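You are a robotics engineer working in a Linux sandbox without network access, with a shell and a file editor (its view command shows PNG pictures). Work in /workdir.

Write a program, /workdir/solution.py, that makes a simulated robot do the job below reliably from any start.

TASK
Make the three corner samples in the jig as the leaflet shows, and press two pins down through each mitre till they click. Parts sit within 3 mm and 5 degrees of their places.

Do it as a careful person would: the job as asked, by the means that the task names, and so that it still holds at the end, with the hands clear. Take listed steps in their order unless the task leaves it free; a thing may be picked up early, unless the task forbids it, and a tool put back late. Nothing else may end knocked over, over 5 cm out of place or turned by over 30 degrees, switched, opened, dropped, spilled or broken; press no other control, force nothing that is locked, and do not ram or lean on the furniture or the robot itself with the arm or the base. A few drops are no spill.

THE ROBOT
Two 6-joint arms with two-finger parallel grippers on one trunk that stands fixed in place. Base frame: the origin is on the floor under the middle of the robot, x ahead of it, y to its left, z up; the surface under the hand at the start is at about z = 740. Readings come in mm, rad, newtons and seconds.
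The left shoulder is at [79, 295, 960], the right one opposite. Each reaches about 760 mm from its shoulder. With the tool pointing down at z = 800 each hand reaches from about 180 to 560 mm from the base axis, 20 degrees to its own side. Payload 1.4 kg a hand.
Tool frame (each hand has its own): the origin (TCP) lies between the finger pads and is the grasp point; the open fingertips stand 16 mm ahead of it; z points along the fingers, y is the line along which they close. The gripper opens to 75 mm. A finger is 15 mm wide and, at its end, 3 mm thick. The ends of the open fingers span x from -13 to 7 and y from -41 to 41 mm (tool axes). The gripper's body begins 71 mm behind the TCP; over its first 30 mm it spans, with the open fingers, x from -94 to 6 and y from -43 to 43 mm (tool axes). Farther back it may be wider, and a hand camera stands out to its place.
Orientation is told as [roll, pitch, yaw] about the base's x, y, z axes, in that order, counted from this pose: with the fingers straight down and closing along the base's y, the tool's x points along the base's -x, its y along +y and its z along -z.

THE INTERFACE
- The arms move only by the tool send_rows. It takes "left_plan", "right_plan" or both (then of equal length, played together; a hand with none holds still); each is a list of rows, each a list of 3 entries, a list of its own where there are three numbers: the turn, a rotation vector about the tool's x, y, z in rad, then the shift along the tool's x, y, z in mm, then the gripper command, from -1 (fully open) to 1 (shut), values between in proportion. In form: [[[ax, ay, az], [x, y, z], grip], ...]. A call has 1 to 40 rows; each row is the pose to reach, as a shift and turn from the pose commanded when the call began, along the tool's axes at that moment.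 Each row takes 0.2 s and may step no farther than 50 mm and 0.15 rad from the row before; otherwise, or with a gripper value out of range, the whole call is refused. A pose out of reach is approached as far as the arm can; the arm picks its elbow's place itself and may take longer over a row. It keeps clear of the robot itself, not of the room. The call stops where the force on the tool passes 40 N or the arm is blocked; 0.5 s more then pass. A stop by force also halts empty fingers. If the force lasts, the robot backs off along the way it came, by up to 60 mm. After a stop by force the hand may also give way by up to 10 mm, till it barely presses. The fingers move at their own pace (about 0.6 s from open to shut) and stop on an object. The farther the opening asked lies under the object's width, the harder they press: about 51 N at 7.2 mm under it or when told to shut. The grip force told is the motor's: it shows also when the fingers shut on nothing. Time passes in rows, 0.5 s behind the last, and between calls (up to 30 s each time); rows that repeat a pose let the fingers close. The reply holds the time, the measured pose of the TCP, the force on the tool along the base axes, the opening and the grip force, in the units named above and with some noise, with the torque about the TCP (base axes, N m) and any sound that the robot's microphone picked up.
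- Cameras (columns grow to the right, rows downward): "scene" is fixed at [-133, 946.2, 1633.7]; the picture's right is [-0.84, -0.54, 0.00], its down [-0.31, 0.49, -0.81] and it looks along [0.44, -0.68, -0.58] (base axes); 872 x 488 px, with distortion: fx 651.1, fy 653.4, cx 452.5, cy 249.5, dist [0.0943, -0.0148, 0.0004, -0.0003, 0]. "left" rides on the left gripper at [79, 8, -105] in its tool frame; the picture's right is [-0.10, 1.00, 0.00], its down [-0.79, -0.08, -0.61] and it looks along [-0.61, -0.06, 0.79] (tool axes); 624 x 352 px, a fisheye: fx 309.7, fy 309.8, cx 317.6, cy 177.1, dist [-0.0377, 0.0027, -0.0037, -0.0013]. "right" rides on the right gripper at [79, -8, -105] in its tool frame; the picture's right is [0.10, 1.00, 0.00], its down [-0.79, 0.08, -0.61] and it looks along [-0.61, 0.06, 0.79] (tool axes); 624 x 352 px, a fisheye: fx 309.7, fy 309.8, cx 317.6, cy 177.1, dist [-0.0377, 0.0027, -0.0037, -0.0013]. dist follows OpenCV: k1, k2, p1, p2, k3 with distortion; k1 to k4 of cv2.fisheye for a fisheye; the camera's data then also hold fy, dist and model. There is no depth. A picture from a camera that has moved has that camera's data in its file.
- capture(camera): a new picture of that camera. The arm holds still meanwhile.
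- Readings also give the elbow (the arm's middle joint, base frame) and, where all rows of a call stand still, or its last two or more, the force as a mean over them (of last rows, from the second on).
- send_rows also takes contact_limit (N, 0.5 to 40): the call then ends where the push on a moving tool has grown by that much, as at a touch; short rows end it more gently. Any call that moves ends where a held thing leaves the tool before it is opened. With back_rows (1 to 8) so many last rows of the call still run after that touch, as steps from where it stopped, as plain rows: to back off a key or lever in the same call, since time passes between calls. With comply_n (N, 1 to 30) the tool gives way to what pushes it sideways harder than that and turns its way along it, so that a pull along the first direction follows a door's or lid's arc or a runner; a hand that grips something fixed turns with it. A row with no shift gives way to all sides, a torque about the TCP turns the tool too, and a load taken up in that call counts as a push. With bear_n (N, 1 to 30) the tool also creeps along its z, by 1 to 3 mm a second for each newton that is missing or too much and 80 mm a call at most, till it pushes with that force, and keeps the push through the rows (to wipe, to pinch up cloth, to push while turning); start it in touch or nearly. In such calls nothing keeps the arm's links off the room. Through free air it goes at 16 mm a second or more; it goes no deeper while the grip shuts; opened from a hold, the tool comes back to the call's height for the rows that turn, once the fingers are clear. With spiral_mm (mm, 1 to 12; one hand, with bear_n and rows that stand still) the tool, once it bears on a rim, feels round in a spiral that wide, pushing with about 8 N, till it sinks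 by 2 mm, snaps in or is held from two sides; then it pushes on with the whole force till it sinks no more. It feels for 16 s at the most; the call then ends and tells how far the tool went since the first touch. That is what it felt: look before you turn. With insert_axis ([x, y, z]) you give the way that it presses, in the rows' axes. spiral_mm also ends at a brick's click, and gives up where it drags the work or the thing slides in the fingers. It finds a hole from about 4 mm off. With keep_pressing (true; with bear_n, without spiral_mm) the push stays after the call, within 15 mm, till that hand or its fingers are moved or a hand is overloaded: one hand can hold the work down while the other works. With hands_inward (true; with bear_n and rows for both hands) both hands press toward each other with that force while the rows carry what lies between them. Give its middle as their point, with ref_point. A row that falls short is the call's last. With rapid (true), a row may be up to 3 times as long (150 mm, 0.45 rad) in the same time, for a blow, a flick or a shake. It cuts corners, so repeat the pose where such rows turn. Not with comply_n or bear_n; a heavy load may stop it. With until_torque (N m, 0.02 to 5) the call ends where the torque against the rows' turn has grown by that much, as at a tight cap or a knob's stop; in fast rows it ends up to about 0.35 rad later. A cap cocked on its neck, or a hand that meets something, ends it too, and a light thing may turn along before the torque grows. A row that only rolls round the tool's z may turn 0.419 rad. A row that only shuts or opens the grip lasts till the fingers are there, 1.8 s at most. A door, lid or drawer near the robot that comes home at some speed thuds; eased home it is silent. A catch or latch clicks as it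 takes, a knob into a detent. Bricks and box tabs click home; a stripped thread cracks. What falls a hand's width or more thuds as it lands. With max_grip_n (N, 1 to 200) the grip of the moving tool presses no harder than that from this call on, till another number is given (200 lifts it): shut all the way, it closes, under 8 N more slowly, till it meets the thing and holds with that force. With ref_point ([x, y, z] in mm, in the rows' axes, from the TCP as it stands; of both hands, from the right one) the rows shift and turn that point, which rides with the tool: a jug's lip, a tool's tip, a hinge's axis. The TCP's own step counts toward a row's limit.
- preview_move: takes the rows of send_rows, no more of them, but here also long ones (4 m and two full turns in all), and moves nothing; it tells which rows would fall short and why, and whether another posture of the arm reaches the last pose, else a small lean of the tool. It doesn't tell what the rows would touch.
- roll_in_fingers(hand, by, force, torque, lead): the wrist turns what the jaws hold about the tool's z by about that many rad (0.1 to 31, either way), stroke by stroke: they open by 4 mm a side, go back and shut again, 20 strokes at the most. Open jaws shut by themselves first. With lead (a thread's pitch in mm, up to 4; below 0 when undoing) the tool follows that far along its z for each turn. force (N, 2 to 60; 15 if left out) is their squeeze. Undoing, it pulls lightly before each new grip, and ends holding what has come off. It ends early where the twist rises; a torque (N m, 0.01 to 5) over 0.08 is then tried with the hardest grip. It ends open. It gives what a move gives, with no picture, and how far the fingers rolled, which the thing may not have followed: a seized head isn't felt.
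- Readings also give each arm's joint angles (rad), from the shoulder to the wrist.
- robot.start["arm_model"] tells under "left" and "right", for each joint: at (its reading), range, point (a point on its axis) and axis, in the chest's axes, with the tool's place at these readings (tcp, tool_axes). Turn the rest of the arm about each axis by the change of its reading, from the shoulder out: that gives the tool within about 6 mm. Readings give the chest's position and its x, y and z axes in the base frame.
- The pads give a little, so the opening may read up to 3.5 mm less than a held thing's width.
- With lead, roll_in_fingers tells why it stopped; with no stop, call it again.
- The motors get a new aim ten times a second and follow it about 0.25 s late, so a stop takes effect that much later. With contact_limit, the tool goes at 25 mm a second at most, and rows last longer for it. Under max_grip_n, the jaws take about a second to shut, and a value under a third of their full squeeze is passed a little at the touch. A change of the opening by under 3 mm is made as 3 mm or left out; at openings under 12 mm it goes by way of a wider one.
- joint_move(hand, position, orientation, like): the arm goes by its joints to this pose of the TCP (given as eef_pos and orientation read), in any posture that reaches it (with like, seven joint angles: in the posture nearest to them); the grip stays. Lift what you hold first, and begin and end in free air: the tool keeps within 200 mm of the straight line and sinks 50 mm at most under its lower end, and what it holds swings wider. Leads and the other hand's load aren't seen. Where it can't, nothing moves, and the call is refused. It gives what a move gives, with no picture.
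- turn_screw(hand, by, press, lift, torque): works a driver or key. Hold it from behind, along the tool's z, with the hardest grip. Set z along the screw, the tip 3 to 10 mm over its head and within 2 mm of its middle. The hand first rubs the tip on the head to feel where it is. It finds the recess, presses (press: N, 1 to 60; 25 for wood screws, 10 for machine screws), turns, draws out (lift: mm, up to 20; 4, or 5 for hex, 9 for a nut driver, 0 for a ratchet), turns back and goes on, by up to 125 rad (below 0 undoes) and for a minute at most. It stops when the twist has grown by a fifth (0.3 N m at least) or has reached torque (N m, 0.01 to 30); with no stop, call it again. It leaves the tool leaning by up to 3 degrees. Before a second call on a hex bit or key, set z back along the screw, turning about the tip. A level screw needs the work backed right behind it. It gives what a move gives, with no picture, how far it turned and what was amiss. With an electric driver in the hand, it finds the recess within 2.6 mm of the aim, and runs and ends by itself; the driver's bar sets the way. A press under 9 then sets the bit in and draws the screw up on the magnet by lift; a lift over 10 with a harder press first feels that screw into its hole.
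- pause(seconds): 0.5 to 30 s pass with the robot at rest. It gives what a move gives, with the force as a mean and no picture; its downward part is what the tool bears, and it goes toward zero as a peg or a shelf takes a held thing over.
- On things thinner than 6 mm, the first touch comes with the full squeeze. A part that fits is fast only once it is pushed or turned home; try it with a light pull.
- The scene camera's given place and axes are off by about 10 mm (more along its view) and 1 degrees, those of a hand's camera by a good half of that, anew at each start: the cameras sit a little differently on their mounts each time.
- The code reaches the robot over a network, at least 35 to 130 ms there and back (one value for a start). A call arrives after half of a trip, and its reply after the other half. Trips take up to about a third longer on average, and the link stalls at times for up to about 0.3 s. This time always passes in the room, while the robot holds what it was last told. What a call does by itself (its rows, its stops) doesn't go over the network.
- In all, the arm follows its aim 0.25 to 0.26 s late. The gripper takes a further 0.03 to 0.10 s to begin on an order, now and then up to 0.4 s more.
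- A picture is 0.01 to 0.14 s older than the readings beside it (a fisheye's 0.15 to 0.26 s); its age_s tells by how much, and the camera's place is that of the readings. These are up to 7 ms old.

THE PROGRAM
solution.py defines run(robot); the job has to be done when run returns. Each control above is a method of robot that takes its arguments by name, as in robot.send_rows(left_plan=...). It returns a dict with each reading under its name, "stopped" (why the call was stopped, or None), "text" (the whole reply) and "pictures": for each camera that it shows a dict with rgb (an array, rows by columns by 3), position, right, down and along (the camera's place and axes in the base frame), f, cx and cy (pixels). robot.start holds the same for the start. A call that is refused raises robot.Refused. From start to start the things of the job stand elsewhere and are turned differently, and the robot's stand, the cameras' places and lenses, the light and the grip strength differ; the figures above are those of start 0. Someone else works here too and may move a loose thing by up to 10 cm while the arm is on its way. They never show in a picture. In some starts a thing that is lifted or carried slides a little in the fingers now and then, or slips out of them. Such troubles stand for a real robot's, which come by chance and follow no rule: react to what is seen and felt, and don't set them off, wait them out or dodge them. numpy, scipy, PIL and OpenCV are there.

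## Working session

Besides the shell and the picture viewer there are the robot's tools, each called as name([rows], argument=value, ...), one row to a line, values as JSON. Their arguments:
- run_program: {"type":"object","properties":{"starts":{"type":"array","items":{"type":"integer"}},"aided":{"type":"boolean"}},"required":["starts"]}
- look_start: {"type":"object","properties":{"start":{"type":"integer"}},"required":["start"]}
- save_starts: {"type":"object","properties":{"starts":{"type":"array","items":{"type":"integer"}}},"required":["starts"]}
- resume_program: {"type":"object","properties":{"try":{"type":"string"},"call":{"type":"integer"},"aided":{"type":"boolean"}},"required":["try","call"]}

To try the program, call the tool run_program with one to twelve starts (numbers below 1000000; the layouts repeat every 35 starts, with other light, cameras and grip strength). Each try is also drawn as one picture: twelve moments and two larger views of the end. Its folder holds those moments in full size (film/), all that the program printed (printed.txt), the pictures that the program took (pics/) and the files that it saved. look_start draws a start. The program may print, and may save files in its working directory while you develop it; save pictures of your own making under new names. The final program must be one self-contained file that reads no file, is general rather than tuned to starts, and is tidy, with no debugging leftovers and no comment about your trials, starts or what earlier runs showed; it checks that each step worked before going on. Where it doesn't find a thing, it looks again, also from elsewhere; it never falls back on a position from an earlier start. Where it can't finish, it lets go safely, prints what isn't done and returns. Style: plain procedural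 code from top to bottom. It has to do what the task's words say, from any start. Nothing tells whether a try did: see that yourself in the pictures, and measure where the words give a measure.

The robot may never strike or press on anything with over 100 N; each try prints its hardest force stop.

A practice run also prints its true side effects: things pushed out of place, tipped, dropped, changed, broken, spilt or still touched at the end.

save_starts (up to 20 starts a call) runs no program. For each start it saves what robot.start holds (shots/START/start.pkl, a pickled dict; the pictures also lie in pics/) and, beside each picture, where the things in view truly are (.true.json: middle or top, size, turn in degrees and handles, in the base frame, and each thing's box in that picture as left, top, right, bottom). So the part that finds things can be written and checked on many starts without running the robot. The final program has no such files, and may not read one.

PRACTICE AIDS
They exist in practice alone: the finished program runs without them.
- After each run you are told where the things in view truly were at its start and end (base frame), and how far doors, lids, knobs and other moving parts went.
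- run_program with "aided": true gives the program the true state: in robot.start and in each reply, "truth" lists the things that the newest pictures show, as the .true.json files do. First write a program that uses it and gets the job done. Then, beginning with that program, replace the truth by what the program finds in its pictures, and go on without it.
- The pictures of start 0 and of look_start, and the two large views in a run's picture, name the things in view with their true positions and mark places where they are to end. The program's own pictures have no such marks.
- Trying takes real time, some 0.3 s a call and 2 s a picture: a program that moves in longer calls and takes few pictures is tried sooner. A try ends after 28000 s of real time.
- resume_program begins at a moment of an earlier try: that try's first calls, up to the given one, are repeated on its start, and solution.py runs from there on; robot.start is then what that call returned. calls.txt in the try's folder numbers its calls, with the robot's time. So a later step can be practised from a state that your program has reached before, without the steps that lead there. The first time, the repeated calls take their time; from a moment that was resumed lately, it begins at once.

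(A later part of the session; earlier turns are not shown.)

```bash
cd /workdir && wc -l src/*.py && cat src/a_geom.py src/d_arm.py
```

```text
  166 src/a_geom.py
  209 src/b_vision.py
  105 src/c_models.py
  352 src/d_arm.py
  259 src/e_plan.py
  290 src/f_find.py
  285 src/g_legs.py
  300 src/h_pins.py
   32 src/i_run.py
 1998 total
"""Makes three mitred corner samples in the pinning jig and pins them.

Lengths are in mm. The world frame is the job board's: its origin is the middle of the board's top, x points away
from the robot and y to the robot's left. Every picture of a hand's camera is matched against a solid model of the
board, which tells where the hand truly is; legs and pins are measured in the same pictures.
"""
import cv2
import numpy as np
from scipy.ndimage import correlate, gaussian_filter, map_coordinates, median_filter
from scipy.spatial import ConvexHull
from scipy.spatial.transform import Rotation

S = {}  # all that the program knows about the robot and the job
HANDS = ('left', 'right')
SIDE = {'left': 1.0, 'right': -1.0}
OTHER = {'left': 'right', 'right': 'left'}
EYE = np.eye(4)
UP = np.array([0.0, 0.0, 1.0])


# ---------------------------------------------------------------- poses

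def rot_x(a):
    c, s = np.cos(a), np.sin(a)
    return np.array([[1, 0, 0], [0, c, -s], [0, s, c]])


def rot_y(a):
    c, s = np.cos(a), np.sin(a)
    return np.array([[c, 0, s], [0, 1, 0], [-s, 0, c]])


def rot_z(a):
    c, s = np.cos(a), np.sin(a)
    return np.array([[c, -s, 0], [s, c, 0], [0, 0, 1]])


def rot_vec(w):
    return cv2.Rodrigues(np.array(w, float))[0]


def vec_of(R):
    return Rotation.from_matrix(R).as_rotvec()


def pose(R, p=(0, 0, 0)):
    T = np.eye(4)
    T[:3, :3], T[:3, 3] = R, p
    return T


def shift(p):
    return pose(np.eye(3), p)


def inv(T):
    return pose(T[:3, :3].T, -T[:3, :3].T @ T[:3, 3])


def apply(T, P):
    return np.asarray(P, float) @ T[:3, :3].T + T[:3, 3]


def twist(x):
    return pose(rot_vec(x[3:]), x[:3])


def untwist(T):
    return np.r_[T[:3, 3], vec_of(T[:3, :3])]


def nudged(T, x):
    """T shifted by x[:3] and turned about its own origin by x[3:], both in the outer axes."""
    return pose(rot_vec(x[3:]) @ T[:3, :3], T[:3, 3] + x[:3])


def offset(T, base):
    """The x with nudged(base, x) == T."""
    return np.r_[T[:3, 3] - base[:3, 3], vec_of(T[:3, :3] @ base[:3, :3].T)]


def turned_about(point, w):
    R = rot_vec(w)
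    return pose(R, point - R @ point)


def norm(v):
    return np.linalg.norm(v, axis=-1)


def unit(v):
    v = np.asarray(v, float)
    return v / (norm(v)[..., None] + 1e-12)


def grid(*axes):
    return np.stack(np.meshgrid(*axes, indexing='ij'), -1).reshape(-1, len(axes))


def firmness(*spread):
    return np.diag(1 / np.array(spread, float) ** 2)


# ---------------------------------------------------------------- the arms' geometry

DOWN = np.diag([-1.0, 1.0, -1.0])
JOINT_LOW = np.array([-2.583, -1.536, 0.40, -1.536, 0.035, -2.059])
JOINT_HIGH = np.array([3.019, 2.059, 3.054, 1.536, 3.107, 2.059])
TCP_FROM_WRIST = np.array([44, 0, 166.3])


def tool_pose(p, yaw=0.0, pitch=0.0):
    """Fingers down, leant away from the robot by pitch and then turned about the vertical by yaw."""
    return pose(rot_z(yaw) @ rot_y(-pitch) @ DOWN, p)


def chain(hand, q):
    """The tool's pose in the base frame, and a point on each joint's axis with that axis."""
    s = -SIDE[hand]
    A = rot_z(s * q[0])
    foot = np.array([60, -s * 300, 960.0])
    shoulder = foot + A @ [20, 0, 0]
    elbow = shoulder + A @ rot_y(q[1]) @ [0, 0, 264]
    cuff = elbow + A @ rot_y(q[1] + q[2] - np.pi / 2) @ [245, 0, 60]
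    D = A @ rot_y(q[1] + q[2] + q[3] - np.pi)
    wrist = cuff + D @ [0, 0, -74]
    F = D @ rot_x(-s * (q[4] - np.pi / 2))
    R = F @ rot_z(-s * q[5]) @ DOWN
    axes = np.array([s * A[:, 2], A[:, 1], A[:, 1], A[:, 1], -s * D[:, 0], -s * F[:, 2]])
    return pose(R, wrist + R @ TCP_FROM_WRIST), np.array([foot, shoulder, elbow, cuff, wrist, wrist]), axes


def forward(hand, q):
    return chain(hand, q)[0]


def inverse(hand, T):
    """Joint angles for tool poses in the base frame. Where the arm is too short, the elbow's is out of range."""
    s, M, fore = -SIDE[hand], T[..., :3, :3] @ DOWN, np.hypot(245, 60)
    x, y, z = np.moveaxis(T[..., :3, 3] - T[..., :3, :3] @ TCP_FROM_WRIST - [60, -s * 300, 960], -1, 0)
    heading = np.arctan2(y, x)
    aside = np.cos(heading)[..., None] * M[..., 1, :] - np.sin(heading)[..., None] * M[..., 0, :]
    lean = np.arctan2(np.cos(heading) * M[..., 0, 2] + np.sin(heading) * M[..., 1, 2], M[..., 2, 2])
    x, z = np.hypot(x, y) + 74 * np.sin(lean) - 20, z + 74 * np.cos(lean)
    r = np.clip(np.hypot(x, z), 20, 263.999 + fore)
    q1 = np.arctan2(x, z) - np.arccos((r * r + 264 ** 2 - fore ** 2) / (2 * r * 264))
    q2 = np.arccos((r * r - 264 ** 2 - fore ** 2) / (2 * 264 * fore)) + np.arctan2(60, 245)
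    return np.stack([s * heading, q1, q2, lean + np.pi - q1 - q2, np.pi / 2 + s * np.arcsin(aside[..., 2] * 0.999999),
                     -s * np.arctan2(aside[..., 0], aside[..., 1])], -1)


def joint_margins(q):
    return np.minimum(q - JOINT_LOW, JOINT_HIGH - q)


def jacobian(hand, q, point=(0, 0, 0)):
    """How a point of the tool moves, and the tool turns, with each joint (base axes)."""
    T, points, axes = chain(hand, q)
    return np.vstack([np.cross(axes, apply(T, point) - points).T, axes.T])


def gravity_torques(hand, q):
    T, points, axes = chain(hand, q)
    centres = np.array([points[1:3].mean(0), points[2:4].mean(0), points[3], points[4], apply(T, [-40, 0, -100])])
    weights = np.outer([1.4, 1.0, 0.45, 0.4, 0.65], -9.81e-3 * UP)
    return np.array([axes[j] @ np.cross(centres - points[j], weights)[max(j - 1, 0):].sum(0) for j in range(6)])


# ---------------------------------------------------------------- where the hands truly are

ERROR_SPREAD = np.r_[0.05, [0.03] * 5, 30, 30, 10, [0.015] * 2, 0.002, 0.002, 0.02, 0.02, [3] * 3, [0.01] * 3, [0.008] * 6,
                     0.001, 0.0005, 0.0003, 0.0005, 0.0005, 0.0005]
LOCAL_SPREAD = np.array([0.6, 0.6, 0.6, 0.002, 0.002, 0.002])
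PICTURE_SPREAD = np.array([0.2, 0.2, 0.2, 0.0007, 0.0007, 0.0007])


def error_terms(hand, q, play):
    """How joint offsets, the stand, sag, the tool's seat, gearing and play each would displace the tool."""
    T, points, _ = chain(hand, q)
    J, R, zero = jacobian(hand, q), T[:3, :3], np.zeros((3, 3))
    stand = np.block([[np.eye(3), np.cross(np.eye(3), T[:3, 3] - points[0]).T], [zero, np.eye(3)]])
    return np.hstack([J, stand[:, :5], (J * gravity_torques(hand, q))[:, 1:5], np.block([[R, zero], [zero, R]]),
                      J * (q - [0, 0.5, 1.5, 1, 1.57, 0]), J * play]) * ERROR_SPREAD


def error_links(arm, q, terms):
    """Covariance between the error at q and the errors seen so far."""
    near = np.exp(-0.5 * (norm(arm['seen q'] - q) / 0.4) ** 2)
    return terms @ arm['seen terms'].T + np.kron(near, np.diag(LOCAL_SPREAD ** 2))


def learn_error(hand, T, noise):
    """Takes in that the tool was seen at T with this covariance (base axes)."""
    arm = S[hand]
    arm['seen'].append((arm['q'], error_terms(hand, arm['q'], arm['play']), offset(S['board'] @ T, forward(hand, arm['q'])), noise))
    if len(arm['seen']) > 60:
        apart = norm(arm['seen q'][:, None] - arm['seen q']) + np.tril(np.full((60, 60), np.inf))
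        del arm['seen'][apart[:-8].min(1).argmin()]
    arm['seen q'], arm['seen terms'] = np.array([s[0] for s in arm['seen']]), np.vstack([s[1] for s in arm['seen']])
    K = np.vstack([error_links(arm, q, terms) for q, terms, _, _ in arm['seen']])
    for k, seen in enumerate(arm['seen']):
        K[6 * k:6 * k + 6, 6 * k:6 * k + 6] += seen[3] + np.diag(PICTURE_SPREAD ** 2)
    arm['seen inverse'] = np.linalg.inv(K)
    arm['seen weights'] = arm['seen inverse'] @ np.concatenate([s[2] for s in arm['seen']])
    arm['stand'] = shift(-(arm['seen weights'] @ arm['seen terms'] * ERROR_SPREAD)[6:9]) @ S['board']


def error_at(hand, q, play=0.0):
    arm = S[hand]
    return error_links(arm, q, error_terms(hand, q, play)) @ arm['seen weights'] if arm['seen'] else np.zeros(6)


def error_doubt(hand):
    """Covariance of the tool's present true pose (base axes)."""
    arm = S[hand]
    terms = error_terms(hand, arm['q'], arm['play'])
    doubt = terms @ terms.T + np.diag(LOCAL_SPREAD ** 2 + PICTURE_SPREAD ** 2)
    if arm['seen']:
        links = error_links(arm, arm['q'], terms)
        doubt -= links @ arm['seen inverse'] @ links.T
    return doubt


def tool_at(hand, q, play=0.0):
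    return inv(S['board']) @ nudged(forward(hand, q), error_at(hand, q, play))


def tool_now(hand):
    return tool_at(hand, S[hand]['q'], S[hand]['play'])


def joints_toward(hand, T):
    """The joint readings at which the tool truly is at T, be they in range or not."""
    goal = S['board'] @ T
    q = inverse(hand, goal)
    for _ in range(3 if q[2] < 0.9 else 2):
        q = inverse(hand, nudged(goal, -error_at(hand, q)))
    return q


def joints_for(hand, T):
    q = joints_toward(hand, T)
    return q if joint_margins(q).min() > 0.03 else None


def world_items():
    items = [(S['board body'], EYE), (S['jig body'], S['jig'])]
    return items + [(leg['body'], leg['pose']) for leg in S['legs'] if leg['pose'] is not None]


def carried_items(hand, T):
    arm = S[hand]
    return hand_items(T, arm['gap']) + ([(arm['holds']['body'], T @ arm['grasp'])] if arm['holds'] else [])


def seen_from(camera, items):
    view = inv(camera)
    return [(body, view @ T) for body, T in items]


def blueness(picture):
    """About 1 where the picture has the board's colour, about -1 elsewhere."""
    logs = np.log(picture['soft'] + 10)
    blue = logs[..., 2] - logs[..., 1]
    return np.clip((blue - np.percentile(blue[logs.mean(2) > 4], 93) + 0.14) / 0.06, -1, 1).astype(np.float32)


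def align_roughly(picture, camera, own, span):
    """Turns the camera till the board's blue lies where the picture is blue."""
    uv = grid(np.arange(6, 620, 7.0), np.arange(4, 350, 7.0))
    rays = pixel_rays(picture, uv)
    free = in_frame(picture, uv) & (cast(own, rays)[1] < 0)
    rays, seen = rays[free], sample(blueness(picture), uv[free])
    rows, columns = np.arange(-60, 410, 4.0), np.arange(-60, 690, 4.0)
    wide = pixel_rays(picture, grid(rows, columns)[:, ::-1])
    for reach, n in ((span, 11), (span / 4, 7)):
        due = cast(seen_from(camera, world_items()), wide)[2] == MATERIAL['blue']
        due = cv2.GaussianBlur(2 * due.reshape(len(rows), -1).astype(np.float32) - 1, (0, 0), 0.8)
        turns = grid(*[np.linspace(-reach, reach, n)] * 3)
        scores = [(sample(due, (project(picture, rays @ rot_vec(w).T) + 60) / 4) * seen).mean() - 0.3 * w @ w for w in turns]
        camera = camera @ pose(rot_vec(turns[np.argmax(scores)]))
    return camera


def listen(reply):
    S['clicked'] |= 'snap' in reply['text']
    return reply


def capture(camera):
    return prepared(listen(S['robot'].capture(camera=camera))['pictures'][camera])


def locate(hand, picture, strained=False):
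    """Finds the camera's true pose from the board and the jig, and learns the error of an unstrained arm from it."""
    arm = S[hand]
    mount, expected = arm['mount'], tool_now(hand)
    picture['own'] = own = seen_from(mount, carried_items(hand, EYE))
    axes = np.kron(np.eye(2), (S['board'] @ expected)[:3, :3])
    doubt = axes.T @ error_doubt(hand) @ axes + np.diag([2, 2, 2, 0.004, 0.004, 0.004]) ** 2 * strained
    blur = np.sqrt(np.trace(doubt[:3, :3]) / 200 ** 2 + np.trace(doubt[3:, 3:])) * picture['f']
    world = world_items()

    def views(T):
        return [(picture, seen_from(T @ mount, world) + own, (0, 1))]

    best = None
    for span in (0, 0.11) if blur < 10 else (0.11, 0.2):
        if span:
            start = align_roughly(picture, expected @ mount, own, span) @ inv(mount)
            fit = refine(start, views, firmness(15, 15, 15, 0.05, 0.05, 0.05), (20, 10, 6, 3))
        else:
            fit = refine(expected, views, np.linalg.inv(9 * doubt), (10, 5, 3) if blur > 2.5 else (5, 3))
        if best is None or fit['score'] > best['score'] + 0.05:
            best = fit
        if best['score'] > 0.42 or best['due'] < 25:
            break
    picture['located'] = best['score'] > 0.36 and best['due'] > 25
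    if picture['located'] and not strained:
        learn_error(hand, best['pose'], axes @ np.linalg.inv(best['gained'] / 8 + firmness(50, 50, 50, 0.2, 0.2, 0.2)) @ axes.T)
    picture['fit'], picture['hand'] = best, hand
    picture['tool'] = best['pose'] if picture['located'] else expected
    picture['pose'] = picture['tool'] @ mount
    return picture


def look(hand, strained=False):
    return locate(hand, capture(hand), strained)


def find_mount(hand, shots):
    """How the camera sits on its gripper, from the fingers' outlines in (picture, gap) pairs."""
    def views(mount):
        return [(picture, seen_from(mount, hand_items(EYE, gap)), (0, 1)) for picture, gap in shots]

    return refine(S[hand]['told mount'], views, firmness(3.5, 3.5, 6.5, 0.006, 0.006, 0.006), (30, 16, 8, 4, 3))


def find_board(pictures):
    """The board's pose in the base frame, roughly, from where the hands' cameras see its blue and its wood."""
    spots, seen = [], []
    for hand, picture in pictures.items():
        uv = grid(np.arange(6, 620, 9.0), np.arange(4, 350, 9.0))
        rays = pixel_rays(picture, uv)
        down = rays @ picture['told'][:3, :3].T
        use = in_frame(picture, uv) & (down[:, 2] < -0.35)
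        use &= cast(seen_from(S[hand]['mount'], hand_items(EYE, S[hand]['gap'])), rays)[1] < 0
        eye = picture['told'][:3, 3]
        spots.append((eye + down[use] * (755 - eye[2]) / down[use, 2:])[:, :2])
        logs = np.log(sample(picture['soft'], uv[use]) + 10)
        seen.append(np.c_[sample(blueness(picture), uv[use]), np.clip((logs[:, 0] - logs[:, 2] - 0.3) / 0.15, 0, 1)])
    spots, seen = np.vstack(spots), np.vstack(seen)
    cells = grid(np.arange(-500, 501, 5.0), np.arange(-700, 701, 5.0), [3.0])
    wood = np.any([((cells > low) & (cells < high)).all(1) for body in (S['board body'], S['jig body'])
                   for low, high in zip(body['low'], body['high'])], 0)
    blue = (np.abs(cells[:, :2]) < [165, 430]).all(1) & ~wood
    behind_jig = (np.abs(cells[:, :2] - [160, 0]) < [60, 230]).all(1)
    due = np.c_[np.where(blue, 1, -1), np.where(wood, 3, -3 * blue)] * ~behind_jig[:, None]
    due = cv2.GaussianBlur(due.reshape(201, 281, 2).astype(np.float32), (0, 0), 1.5)
    best = np.array([480.0, 0.0, 0.0])
    for reach, counts in (((220, 360, 0.3), (23, 31, 7)), ((24, 30, 0.06), (7, 7, 7))):
        tries = best + grid(*[np.linspace(-r, r, n) for r, n in zip(reach, counts)])
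        scores = [(sample(due, (((spots - (x, y)) @ rot_z(yaw)[:2, :2] + (500, 700)) / 5)[:, ::-1]) * seen).sum()
                  for x, y, yaw in tries]
        best = tries[np.argmax(scores)]
    return pose(rot_z(best[2]), (best[0], best[1], 749))


# ---------------------------------------------------------------- moving the arms

STIFFNESS = np.array([80.0, 80.0, 80.0, 11.0, 11.0, 11.0])  # N m per rad
PLAY = np.array([33, 7, 1, 5, 13, 5]) * 1e-4  # a motor turns this far to either side before its link follows
LEAST_SLIP = np.array([0.002, 0.005, 0.005, 0.005, 0.004, 0.004])
SLIP_SPREAD = np.array([0.0014, 0.003, 0.004, 0.0035, 0.0022, 0.0023])


def friction_lead(hand, ways, q=None):
    """How far each joint's aim has to lead for the joint to slide one way (1 or -1), or to rest at ease (0)."""
    load = abs(gravity_torques(hand, S[hand]['q'] if q is None else q)[1])
    return np.array([0, -2, -2, 0, 0, 0]) * 1e-3 + ways * np.array([8, 5.5 + 1.1 * load, 8, 10.3, 11, 7.2]) * 1e-3


def take_readings(reply):
    S['reply'] = listen(reply)
    for hand in HANDS:
        arm = S[hand]
        T = pose(Rotation.from_euler('xyz', reply[hand + '_orientation']).as_matrix() @ DOWN, reply[hand + '_eef_pos'])
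        q = np.delete(reply[hand + '_joint angles'], 2)
        scale = np.array([1 / 0.08] * 3 + [1 / 0.0004] * 3)  # the pose is told more finely than the joints are
        A = np.vstack([jacobian(hand, q) * scale[:, None], np.eye(6) / 0.0005])
        q = q + np.linalg.lstsq(A, np.r_[offset(T, forward(hand, q)) * scale, np.zeros(6)], rcond=None)[0]
        arm['q'] = np.clip(arm.get('q', q), q - PLAY, q + PLAY)
        arm['play'] = (q - arm['q']) / PLAY
        arm['gap'], arm['squeeze'] = reply[hand + '_finger_gap'], reply[hand + '_finger_force']
        arm['force'] = np.array(reply.get(hand + '_mean force') or reply[hand + '_ft_force'])
        arm.setdefault('aim', arm['q'])


def rows_for(hand, aims):
    back, grip = inv(forward(hand, S[hand]['aim'])), 1 - S[hand]['opening'] / 37.5
    steps = [untwist(back @ forward(hand, q)) for q in aims]
    return [[step[3:].tolist(), step[:3].tolist(), grip] for step in steps]


def send(hand, aims, **options):
    """Sends joint aims, one a row where they lie near enough together. Tells whether all of them ran."""
    aims = np.clip(aims, JOINT_LOW - [0, 0, 0.1, 0, 0, 0], JOINT_HIGH)
    aims = [q for a, b in zip([S[hand]['aim'], *aims], aims) for q in between(hand, a, b, 45, 0.14)]
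    for k in range(0, len(aims), 40):
        part = aims[k:k + 40]
        reply = S['robot'].send_rows(**{hand + '_plan': rows_for(hand, part)}, **options)
        S[hand]['aim'] = part[-1]
        take_readings(reply)
        if reply['stopped'] or 'short' in reply['text'] or 'out of reach' in reply['text']:
            note('  STOP', hand, reply['stopped'], extra(), tool_now(hand)[:3, 3])
            S[hand].update(aim=S[hand]['q'], stopped=True)
            return False
    return True


def between(hand, a, b, step, turn=0.11):
    """Evenly spaced joint angles after a, up to b."""
    probes = [forward(hand, q) for q in np.linspace(a, b, 5)]
    moves = np.array([offset(y, x) for x, y in zip(probes, probes[1:])])
    n = int(np.ceil(4 * max(norm(moves[:, :3]).max() / step, norm(moves[:, 3:]).max() / turn, 1e-6)))
    return list(np.linspace(a, b, n + 1)[1:])


def follow(hand, path, extra=0.0):
    """Runs through joint angles, with each joint's aim leading by its friction's lag, and comes to rest."""
    arm = S[hand]
    lead, last, aims = friction_lead(hand, 0), arm['q'], []
    for q in path:
        moving = np.abs(q - last) > 0.0015
        lead = np.where(moving, friction_lead(hand, np.sign(q - last), q), lead)
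        last = np.where(moving, q, last)
        aims.append(last + lead + extra)
    return send(hand, aims + aims[-1:])


def ease(hand):
    """Takes the strain off all joints."""
    send(hand, [S[hand]['q'] + friction_lead(hand, 0)])


def set_gap(hand, opening, **options):
    S[hand]['opening'] = opening
    return send(hand, [S[hand]['aim']] * 4, **options)


def line(hand, goal, step=10.0):
    """Joint angles along the straight way from the tool's present pose to the goal; None if part is out of reach."""
    start = tool_now(hand)
    way = offset(goal, start)
    n = int(np.ceil(max(norm(way[:3]) / step, norm(way[3:]) / 0.06, 1e-6)))
    path = [joints_for(hand, nudged(start, way * k / n)) for k in range(1, n + 1)]
    return None if any(q is None for q in path) else path


def board_jacobian(hand, point):
    return np.kron(np.eye(2), S['board'][:3, :3].T) @ jacobian(hand, S[hand]['q'], point)


def settle(hand, goal, point, within, tries, slope=UP):
    """Brings a point of the tool to where it is with the tool at goal, within (across the slope, in height, in turn).

    The joints stick and slip, so each try moves only those that promise most and leaves the others at ease.
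    """
    arm, urge, metric = S[hand], np.zeros(6), np.eye(6)
    metric[:2, 2] = -slope[:2]
    metric /= np.repeat(within, (2, 1, 3))[:, None]
    choices = grid(*[(False, True)] * 6)[1:]
    for _ in range(tries):
        miss = metric @ offset(goal @ shift(point), tool_now(hand) @ shift(point))
        if max(norm(miss[:2]), abs(miss[2]), norm(miss[3:])) < 1:
            break
        J = metric @ board_jacobian(hand, point)
        steps = np.linalg.solve((J.T @ J) * choices[:, None] * choices[..., None] + np.eye(6), ((J.T @ miss) * choices)[..., None])[..., 0]
        steps = np.sign(steps) * np.maximum(np.abs(steps), LEAST_SLIP) * choices
        step = steps[np.argmin(norm(miss - steps @ J.T) ** 2 + choices @ (norm(J.T) * SLIP_SPREAD) ** 2)]
        before = arm['q']
        urge = np.where(urge * step > 0, urge, 0)
        send(hand, [before + step + friction_lead(hand, np.sign(step)) + urge])
        urge = np.where((arm['q'] - before) * step < 0.35 * step ** 2, urge + np.sign(step) * 0.6 * LEAST_SLIP, 0)


def begin(robot):
    S.clear()
    S.update(robot=robot, jig=EYE, pins=list(PIN_PLACES), seeking=True, pinned=[], clicked=False)
    build_models()
    S['legs'] = [{'kind': kind, 'colour': colour, 'body': S['leg body'][kind, colour], 'pose': None, 'seated': False,
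                  'last seen': None} for kind in LEG_AXES for colour in LEG_COLOURS]
    S['holes'] = {(colour, k): np.array([JIG_X, STATION_Y[colour] + y, SAMPLE_TOP])
                  for k, y in enumerate(HOLES_Y) for colour in LEG_COLOURS}
    for hand in HANDS:
        S[hand] = {'seen': [], 'holds': None, 'opening': 75.0, 'stopped': False}
    take_readings(robot.start)
    pictures = {hand: prepared(robot.start['pictures'][hand]) for hand in HANDS}
    for hand, picture in pictures.items():
        S[hand]['told mount'] = inv(forward(hand, S[hand]['q'])) @ picture['told']
        S[hand]['mount'], S[hand]['lens'] = find_mount(hand, [(picture, S[hand]['gap'])])['pose'], picture
        S[hand]['open view'] = open_view(hand)
    S['board'] = find_board(pictures)
    for hand, picture in pictures.items():
        locate(hand, picture)


def jump(hand, q):
    """Goes to joint angles by the robot's own joint move, which also renews what is known of the arm's aim."""
    T = forward(hand, q)
    try:
        reply = S['robot'].joint_move(hand=hand, position=T[:3, 3].tolist(),
                                      orientation=Rotation.from_matrix(T[:3, :3] @ DOWN).as_euler('xyz').tolist())
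    except S['robot'].Refused as reason:
        note('  REFUSED', reason)
        return
    S[hand].update(aim=q, stopped=bool(reply['stopped']))
    take_readings(reply)
```

```bash
cd /workdir && cat src/h_pins.py src/i_run.py
```

```text
# ---------------------------------------------------------------- seeing the pins

def summit(scores):
    """The place of the highest score, to a fraction of a cell, and that score."""
    i, j = np.array(np.unravel_index(scores[1:-1, 1:-1].argmax(), np.array(scores.shape) - 2)) + 1
    trios = scores[i - 1:i + 2, j], scores[i, j - 1:j + 2]
    return np.array([i, j]) + [np.clip((a - c) / min(a - 2 * b + c, -1e-6) / 2, -0.5, 0.5) for a, b, c in trios], scores[i, j]


def tip_scores(picture, centre, along):
    """How well a thin bar that runs along a direction ends at each half pixel about centre."""
    v, u = np.meshgrid(np.arange(-24, 24.1, 0.5), np.arange(-18, 18.1, 0.5), indexing='ij')
    uv = centre + v[..., None] * along + u[..., None] * [along[1], -along[0]]
    patch = sample(picture['soft'], uv)
    stands_out = norm((patch - median_filter(patch, (1, 23, 1))) @ (np.eye(3) * 2 - 1 / 3))
    material = cast(seen_from(picture['pose'], world_items()) + picture['own'], pixel_rays(picture, uv.reshape(-1, 2)))[2]
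    seen = cv2.erode((material == MATERIAL['blue']).reshape(u.shape).astype(np.uint8), np.ones((5, 13), np.uint8)) * 1.0
    v, u = np.meshgrid(np.arange(-9, 9.1, 0.5), np.arange(-4.5, 4.6, 0.5), indexing='ij')
    bar, flanks = np.exp(-(u / 1.5) ** 2), (np.abs(u) > 2.4) * 1.0
    end, shaft, beyond, beside = [correlate(stands_out * seen, w) / (correlate(seen, w) + 0.1 * w.sum()) for w in (
        bar * (v < 0) * (v > -3.1), bar * (v < 0), bar * (v > 0) * (v < 3.1), flanks * (v < 3))]
    scores = np.minimum(end, 1.3 * shaft) - beyond + 0.5 * (np.minimum(shaft, 1.3 * end) - 2 * beside)
    return (scores * cv2.erode(seen, np.ones((9, 1), np.uint8)))[20:-20, 18:-18]


def correct_tip(pin, rates, miss, noise):
    """Takes a measurement into what is known of a held pin's tip."""
    gain = pin['doubt'] @ rates.T @ np.linalg.inv(rates @ pin['doubt'] @ rates.T + noise ** 2 * np.eye(len(miss)))
    pin['tip'], pin['doubt'] = pin['tip'] + gain @ miss, pin['doubt'] - gain @ rates @ pin['doubt']


def loosen_tip(pin, across, along):
    shank = np.outer(*[unit(pin['tip'] - pin['head'])] * 2)
    pin['doubt'] = pin['doubt'] + across ** 2 * (np.eye(3) - shank) + along ** 2 * shank


def see_tip(hand, pin, picture):
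    """Measures the held pin's tip against the blue of the board. Tells whether it was seen."""
    view = inv(S[hand]['mount'])
    end = pin['tip'] - 1.0 * unit(pin['tip'] - pin['head'])  # the very point is too thin to show
    centre, head = project(picture, apply(view, [end, pin['head']]))
    along = unit(centre - head)
    rates = np.array([along, [along[1], -along[0]]]) @ (project(picture, apply(view, end + 0.01 * np.eye(3))) - centre).T / 0.01
    place, score = summit(tip_scores(picture, centre, along))
    note('    tip', DEV['n'], place / 2 - [14, 9], '%.0f' % score)
    if score > 10:
        correct_tip(pin, rates, place / 2 - [14, 9], 0.3)
    return score > 10


def see_hole(picture, name, pin):
    """Measures a hole in a sample's top, unless the hand or the pin hides it."""
    view, hole = inv(picture['pose']), S['holes'][name]
    shank = project(picture, apply(view @ picture['tool'], np.linspace(pin['head'], pin['tip'], 20)))
    hidden = cast(picture['own'], unit(apply(view, hole + grid([-2.5, 2.5], [-2.5, 2.5], [0]))))[1].max() >= 0
    if hidden or norm(shank - project(picture, apply(view, hole))).min() < 6.5:
        return
    patch = sample(picture['soft'], project(picture, apply(view, hole + grid(*[np.arange(-4, 4.1, 0.25)] * 2, [0]))))
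    odd = (norm(patch - np.median(patch, 0)) / norm(np.median(patch, 0))).reshape(33, 33)
    place, strength = summit((cv2.GaussianBlur(odd, (0, 0), 2.5) - cv2.GaussianBlur(odd, (0, 0), 7))[8:-8, 8:-8])
    if strength > 0.06 and np.abs(place - 8).max() < 7.4:
        S['holes'][name] = hole + np.r_[place * 0.25 - 2, 0] * min(strength / 0.2, 0.85)
    note('    hole', DEV['n'], place * 0.25 - 2, '%.2f' % strength, (S['holes'][name] - [JIG_X, STATION_Y[name[0]] + HOLES_Y[name[1]], 0])[:2])


# ---------------------------------------------------------------- handling the pins

HEAD_IN_HAND = np.array([1.5, 0.0, 11.5])
SHOULDER = np.eye(6)[1]
PIN_SEARCH = [(0, 0), (0, 0), (-1.3, 0), (1.3, 0), (0, 1.2), (0, -1.2), (0, 0), (-2.4, 0), (-1.2, 1.2), (-1.2, -1.2),
              (1.2, 1.2), (1.2, -1.2), (2.4, 0), (0, 0)]


def pin_yaw(world, hand, head, pitch, heights):
    """The least cost, and its yaw, for a pitched tool that has a pin's head at these heights over a place."""
    towards, best = head - apply(inv(S['board']), (60, 300 * SIDE[hand], 0)), (np.inf, 0.0)
    for turn in (0, 0.3, -0.3, 0.6, -0.6, 1.0, -1.0):
        yaw = np.arctan2(towards[1], towards[0]) + turn
        T = tool_pose(head, yaw, pitch) @ shift(-HEAD_IN_HAND)
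        way = [joints_for(hand, shift(height * UP) @ T) for height in heights]
        if any(q is None for q in way):
            continue
        cost = 0.3 * turn ** 2 + 0.3 * yaw ** 2 + max(posture_cost(q) + 8 * max(1.25 - q[2], 0) ** 2 for q in way)
        if cost < best[0] and clearance(world, hand_solids(shift(min(heights) * UP) @ T, 12)) > 0.5:
            best = cost, yaw
    return best


def plan_pin(k, name):
    """The hand and its pitch for a pin and a hole, with its yaw at each of them. None if no hand reaches both."""
    world, least, plan = obstacles(), np.inf, None
    for pitch in np.arange(0, 1.01, 0.1):
        lean_cost = 4 * pitch ** 2 + 20 * max(pitch - 0.6, 0) ** 2
        for hand in HANDS if lean_cost < least else ():
            cost, yaw = pin_yaw(world, hand, S['holes'][name] + PIN_LENGTH * UP, pitch, (-14, 16))
            pick_cost, pick_yaw = pin_yaw(world, hand, S['pins'][k], pitch, (0, 30))
            if lean_cost + cost + 0.4 * pick_cost < least:
                least, plan = lean_cost + cost + 0.4 * pick_cost, (hand, pitch, pick_yaw, yaw)
    return plan


def holds_pin(hand):
    return 1.0 < S[hand]['gap'] < 5


def take_pin(hand, k, yaw, pitch):
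    """Draws a pin from the strip by its head. Gives what is known of it in the tool's frame, or None."""
    top = S['pins'][k]
    T = tool_pose(top, yaw, pitch) @ shift(-HEAD_IN_HAND)
    for lower in (0, 1, 2):
        S[hand]['opening'] = 14.0
        move_to(hand, shift(30 * UP) @ T)
        look(hand)
        slide_to(hand, T)
        for _ in range(2):
            settle(hand, shift(-lower * UP) @ T, HEAD_IN_HAND, (0.8, 0.8, 0.02), 6)
            tool = look(hand)['tool']
        head, tip = apply(inv(tool), [top, top - PIN_LENGTH * UP]) * [1, 0, 1]
        set_gap(hand, 0.0)
        if not holds_pin(hand):
            set_gap(hand, 14.0)
        slide_to(hand, shift(22 * UP) @ T, 5)
        note('  take', k, 'gap', S[hand]['gap'], apply(inv(tool), top))
        if holds_pin(hand):
            S['pins'][k], pin = None, {'head': head, 'tip': tip, 'doubt': np.zeros((3, 3))}
            loosen_tip(pin, 1.5, 0.4)
            return pin
    return None


def inspect_pin(hand, pin, R, y):
    """Holds the pin before the blue between the strip and the jig, with the tool turned to R, and measures its tip."""
    ray = R @ unit(pin['tip'] - S[hand]['mount'][:3, 3])
    for distance in (85, 110):
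        tip = np.array([-8, y + 50 * ray[1], 0]) - distance * ray
        if move_to(hand, pose(R, tip) @ shift(-pin['tip'])) and holds_pin(hand) and see_tip(hand, pin, look(hand)):
            return


def upright_turn(hand, pin, name, yaw, pitch):
    """The tool's turn that stands the held pin upright over its hole, as nearly as the arm allows."""
    shank = pin['tip'] - pin['head']
    for more in np.linspace(np.clip(np.arctan2(shank[0], shank[2]) - pitch, -0.35, 0.35), 0, 4):
        R = tool_pose(UP, yaw, pitch + more)[:3, :3]
        if all(joints_for(hand, pose(R, S['holes'][name] + height * UP) @ shift(-pin['head'])) is not None for height in (7, 41)):
            break
    return R


def shoulder_fall(hand, point):
    """The way that a point of the tool rises with the shoulder, for each mm of height, and the mm that it sinks per rad."""
    rate = board_jacobian(hand, point)[:3, 1]
    return rate / rate[2], -rate[2]


def aim_pin(hand, pin, name, R, aside):
    """Holds the pin's tip where the shoulder alone will bring it down on the hole. Gives the tip's height."""
    for attempt in range(16):
        picture = look(hand)
        see_hole(picture, name, pin)
        tip, slope = apply(picture['tool'], pin['tip']), shoulder_fall(hand, pin['tip'])[0]
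        miss = S['holes'][name] + aside + 4.5 * slope - tip
        across = (miss - slope * miss[2])[:2]
        if attempt == 15 or norm(across) < 0.3 + 0.04 * attempt and abs(miss[2]) < 2.5:
            note('   aimed', attempt, DEV['n'], across, aside, pin_truth(name))
            return tip[2] - SAMPLE_TOP
        goal = pose(R, apply(tool_now(hand), pin['tip']) + miss) @ shift(-pin['tip'])
        settle(hand, goal, pin['tip'], (0.3, 1.8, 0.06), 6, slope)
        ease(hand)


def dip(hand, point, depth):
    """Lowers a point of the tool by the shoulder alone, softly, or raises it."""
    start = S[hand]['q'] + friction_lead(hand, np.sign(depth) * SHOULDER)
    parts = np.linspace(0, depth, int(abs(depth) / 1.5) + 2)
    send(hand, [start + SHOULDER * part / shoulder_fall(hand, point)[1] for part in parts])


def height_of(hand, point):
    """How high a point of the pushing tool is seen over the samples."""
    return apply(look(hand, True)['tool'], point)[2] - SAMPLE_TOP


def set_tip(hand, pin, name, R, aside):
    """Sets the held pin's tip on its hole. Gives the height at which the tip comes to rest."""
    height = aim_pin(hand, pin, name, R, aside)
    for _ in range(3):
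        dip(hand, pin['tip'], min(height, 9) + 4 if height > -1 else 4)
        before, height = height, height_of(hand, pin['tip'])
        note('   dip', DEV['n'], apply(DEV['T'], pin['tip']) - S['holes'][name], S[hand]['force'], pin_truth(name))
        if height < -4 or height > before - 0.8:
            break
    return height


def sink_pin(hand, pin, name, R):
    """Leads the pin on through the mitre with a light push, swaying it where it catches. Gives its head's height."""
    T, height = pose(R, S['holes'][name]) @ shift(-pin['head']), height_of(hand, pin['head'])
    for turn in range(24):
        if height < 13.5 or height > 20.5 and turn > 3:
            break
        circle = [rot_z(2.1 * (turn + part)) @ (min(0.3 + 0.3 * turn, 3), 0, height - 2) for part in (0.5, 1)]
        follow(hand, [joints_toward(hand, shift(place) @ T) for place in circle],
               leading(hand, pin['head'], -(1 if height > 20.5 else 2.5) * UP))
        height = height_of(hand, pin['head'])
        note('   sink', turn, apply(DEV['T'], pin['head']) - S['holes'][name], S[hand]['force'], pin_truth(name))
    return height


def enter_hole(hand, pin, name, R, aside):
    """Brings the held pin halfway down its hole. Tells whether it got there; if not, it is lifted out again."""
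    hole = S['holes'][name]
    if not move_to(hand, pose(R, hole + 16 * UP) @ shift(-pin['tip'])) or not holds_pin(hand):
        return False
    if set_tip(hand, pin, name, R, aside) < -1.3 and sink_pin(hand, pin, name, R) < 13.5:
        return True
    tool = look(hand, True)['tool']
    depth = SAMPLE_TOP - apply(tool, pin['tip'])[2]
    if abs(depth) < 1.3:
        correct_tip(pin, tool[2:3, :3], np.array([depth]), 0.4)
    loosen_tip(pin, 0.8 + 0.3 * max(depth, 0), 0.1 + 0.15 * min(abs(depth), 4))
    ease(hand)
    slide_to(hand, shift((max(depth, 0) + 10) * UP) @ tool_now(hand), 3)
    return False


def push_down(hand, T, point, lowest):
    """Pushes harder and harder with a point of the tool that is at T, till it clicks or is as low as it can get."""
    arm, q, lead = S[hand], joints_toward(hand, T), leading(hand, point, -UP)
    for force in range(4, 33, 4):
        went = send(hand, between(hand, arm['aim'], q + lead * force, 6) + [q + lead * force])
        height = height_of(hand, point)
        note('   push', force, apply(DEV['T'], point) - apply(T, point) * (1, 1, 0) - SAMPLE_TOP * UP, arm['force'], arm['gap'], pin_truth(DEV['hole']), extra())
        if S['clicked'] or height < lowest or not went:
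            break
    if went:
        send(hand, between(hand, arm['aim'], joints_toward(hand, shift((height + SAMPLE_TOP - apply(T, point)[2]) * UP) @ T), 20))
    ease(hand)
    return height


def press_pin(hand, name, height, yaw, pitch, aside):
    """Presses a pin that stands so high with the shut fingertips. Gives the height at which they came to rest."""
    spot = np.array([min(0.3 + 16 * pitch, 5.6), 0, 16])
    T = tool_pose(S['holes'][name] + aside, yaw, pitch) @ shift(-spot)
    slide_to(hand, shift((height + 9) * UP) @ T)
    set_gap(hand, 0.0)
    for _ in range(2):
        look(hand)
        settle(hand, shift((height + 3.5) * UP) @ T, spot, (0.7, 1.5, 0.03), 6)
    return push_down(hand, shift((height - 2) * UP) @ T, spot, 0.6)


def drive_pin(hand, pin, name, R, yaw, pitch):
    """Pushes an entered pin down by its head as far as the fingers let it, and presses it home. Tells whether it clicked."""
    ease(hand)
    T = pose(R, S['holes'][name] + height_of(hand, pin['head']) * UP) @ shift(-pin['head'])
    settle(hand, T, pin['head'], (0.6, 2, 0.05), 4)
    height = push_down(hand, shift(-2 * UP) @ T, pin['head'], 7.5)
    note('   after', DEV['n'], height, pin_truth(name))
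    set_gap(hand, 12.0)
    slide_to(hand, shift(8 * UP) @ tool_now(hand))
    for aside in (0, 0, -1.5, 1.5):
        if not S['clicked']:
            pressed = press_pin(hand, name, max(height, 6), yaw, pitch, rot_z(yaw) @ (aside, 0, 0))
            note('   pressed', DEV['n'], S['clicked'], pressed, pin_truth(name))
    slide_to(hand, shift(22 * UP) @ tool_now(hand))
    return S['clicked']


def lay_down_pin(hand, pin, R, y):
    """Lets go of a pin just over the board."""
    move_to(hand, pose(R, (-20, y, 25)) @ shift(-pin['tip']))
    slide_to(hand, pose(R, (-20, y, 1)) @ shift(-pin['tip']))
    set_gap(hand, 14.0)
    back_off(hand)


def set_pin(k, name):
    """Brings a pin from the strip through a hole. Tells whether it clicked home."""
    plan = plan_pin(k, name)
    note('pin', name, plan and (plan[0], np.round(plan[1:], 2)), 't %.0f' % S['reply']['clock'], DEV.update(hole=name) or '')
    if plan is None:
        return False
    hand, pitch, pick_yaw, yaw = plan
    park(OTHER[hand])
    pin, S['clicked'], taken = take_pin(hand, k, pick_yaw, pitch), False, tool_pose(UP, pick_yaw, pitch)[:3, :3]
    for aside in PIN_SEARCH if pin else ():
        inspect_pin(hand, pin, taken, PIN_PLACES[k][1])
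        if not holds_pin(hand):
            note('  PIN LOST', extra())
            return False
        R = upright_turn(hand, pin, name, yaw, pitch)
        if enter_hole(hand, pin, name, R, rot_z(yaw) @ (*aside, 0)):
            return drive_pin(hand, pin, name, R, yaw, pitch)
    if pin:
        lay_down_pin(hand, pin, taken, PIN_PLACES[k][1])
    return False


# ---------------------------------------------------------------- the job

def station_legs(colour):
    return [leg for leg in S['legs'] if leg['colour'] == colour]


def do_job():
    """The leaflet's steps: the uprights, the lying legs, the outer pins and the inner pins."""
    survey()
    for kind in LEG_AXES:
        for colour in 2 * LEG_COLOURS:
            upright, lying = station_legs(colour)
            leg = upright if kind == 'upright' else lying
            if not leg['seated'] and (leg is upright or upright['seated']):
                seat_leg(leg)
    from_left = sorted(S['holes'], key=lambda name: -S['holes'][name][1])
    for name in S['holes']:
        if all(leg['seated'] for leg in station_legs(name[0])) and set_pin(from_left.index(name), name):
            S['pinned'].append(name)


def run(robot):
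    begin(robot)
    do_job()
    for hand in HANDS:
        park(hand)
    undone = [f"the {leg['colour']} {leg['kind']} leg is not in the jig" for leg in S['legs'] if not leg['seated']]
    undone += [f"the {colour} sample's {('outer', 'inner')[k]} pin is not home" for colour, k in S['holes']
               if (colour, k) not in S['pinned']]
    print('Not done: ' + '; '.join(undone) + '.' if undone else 'All three samples are made and pinned.')
```

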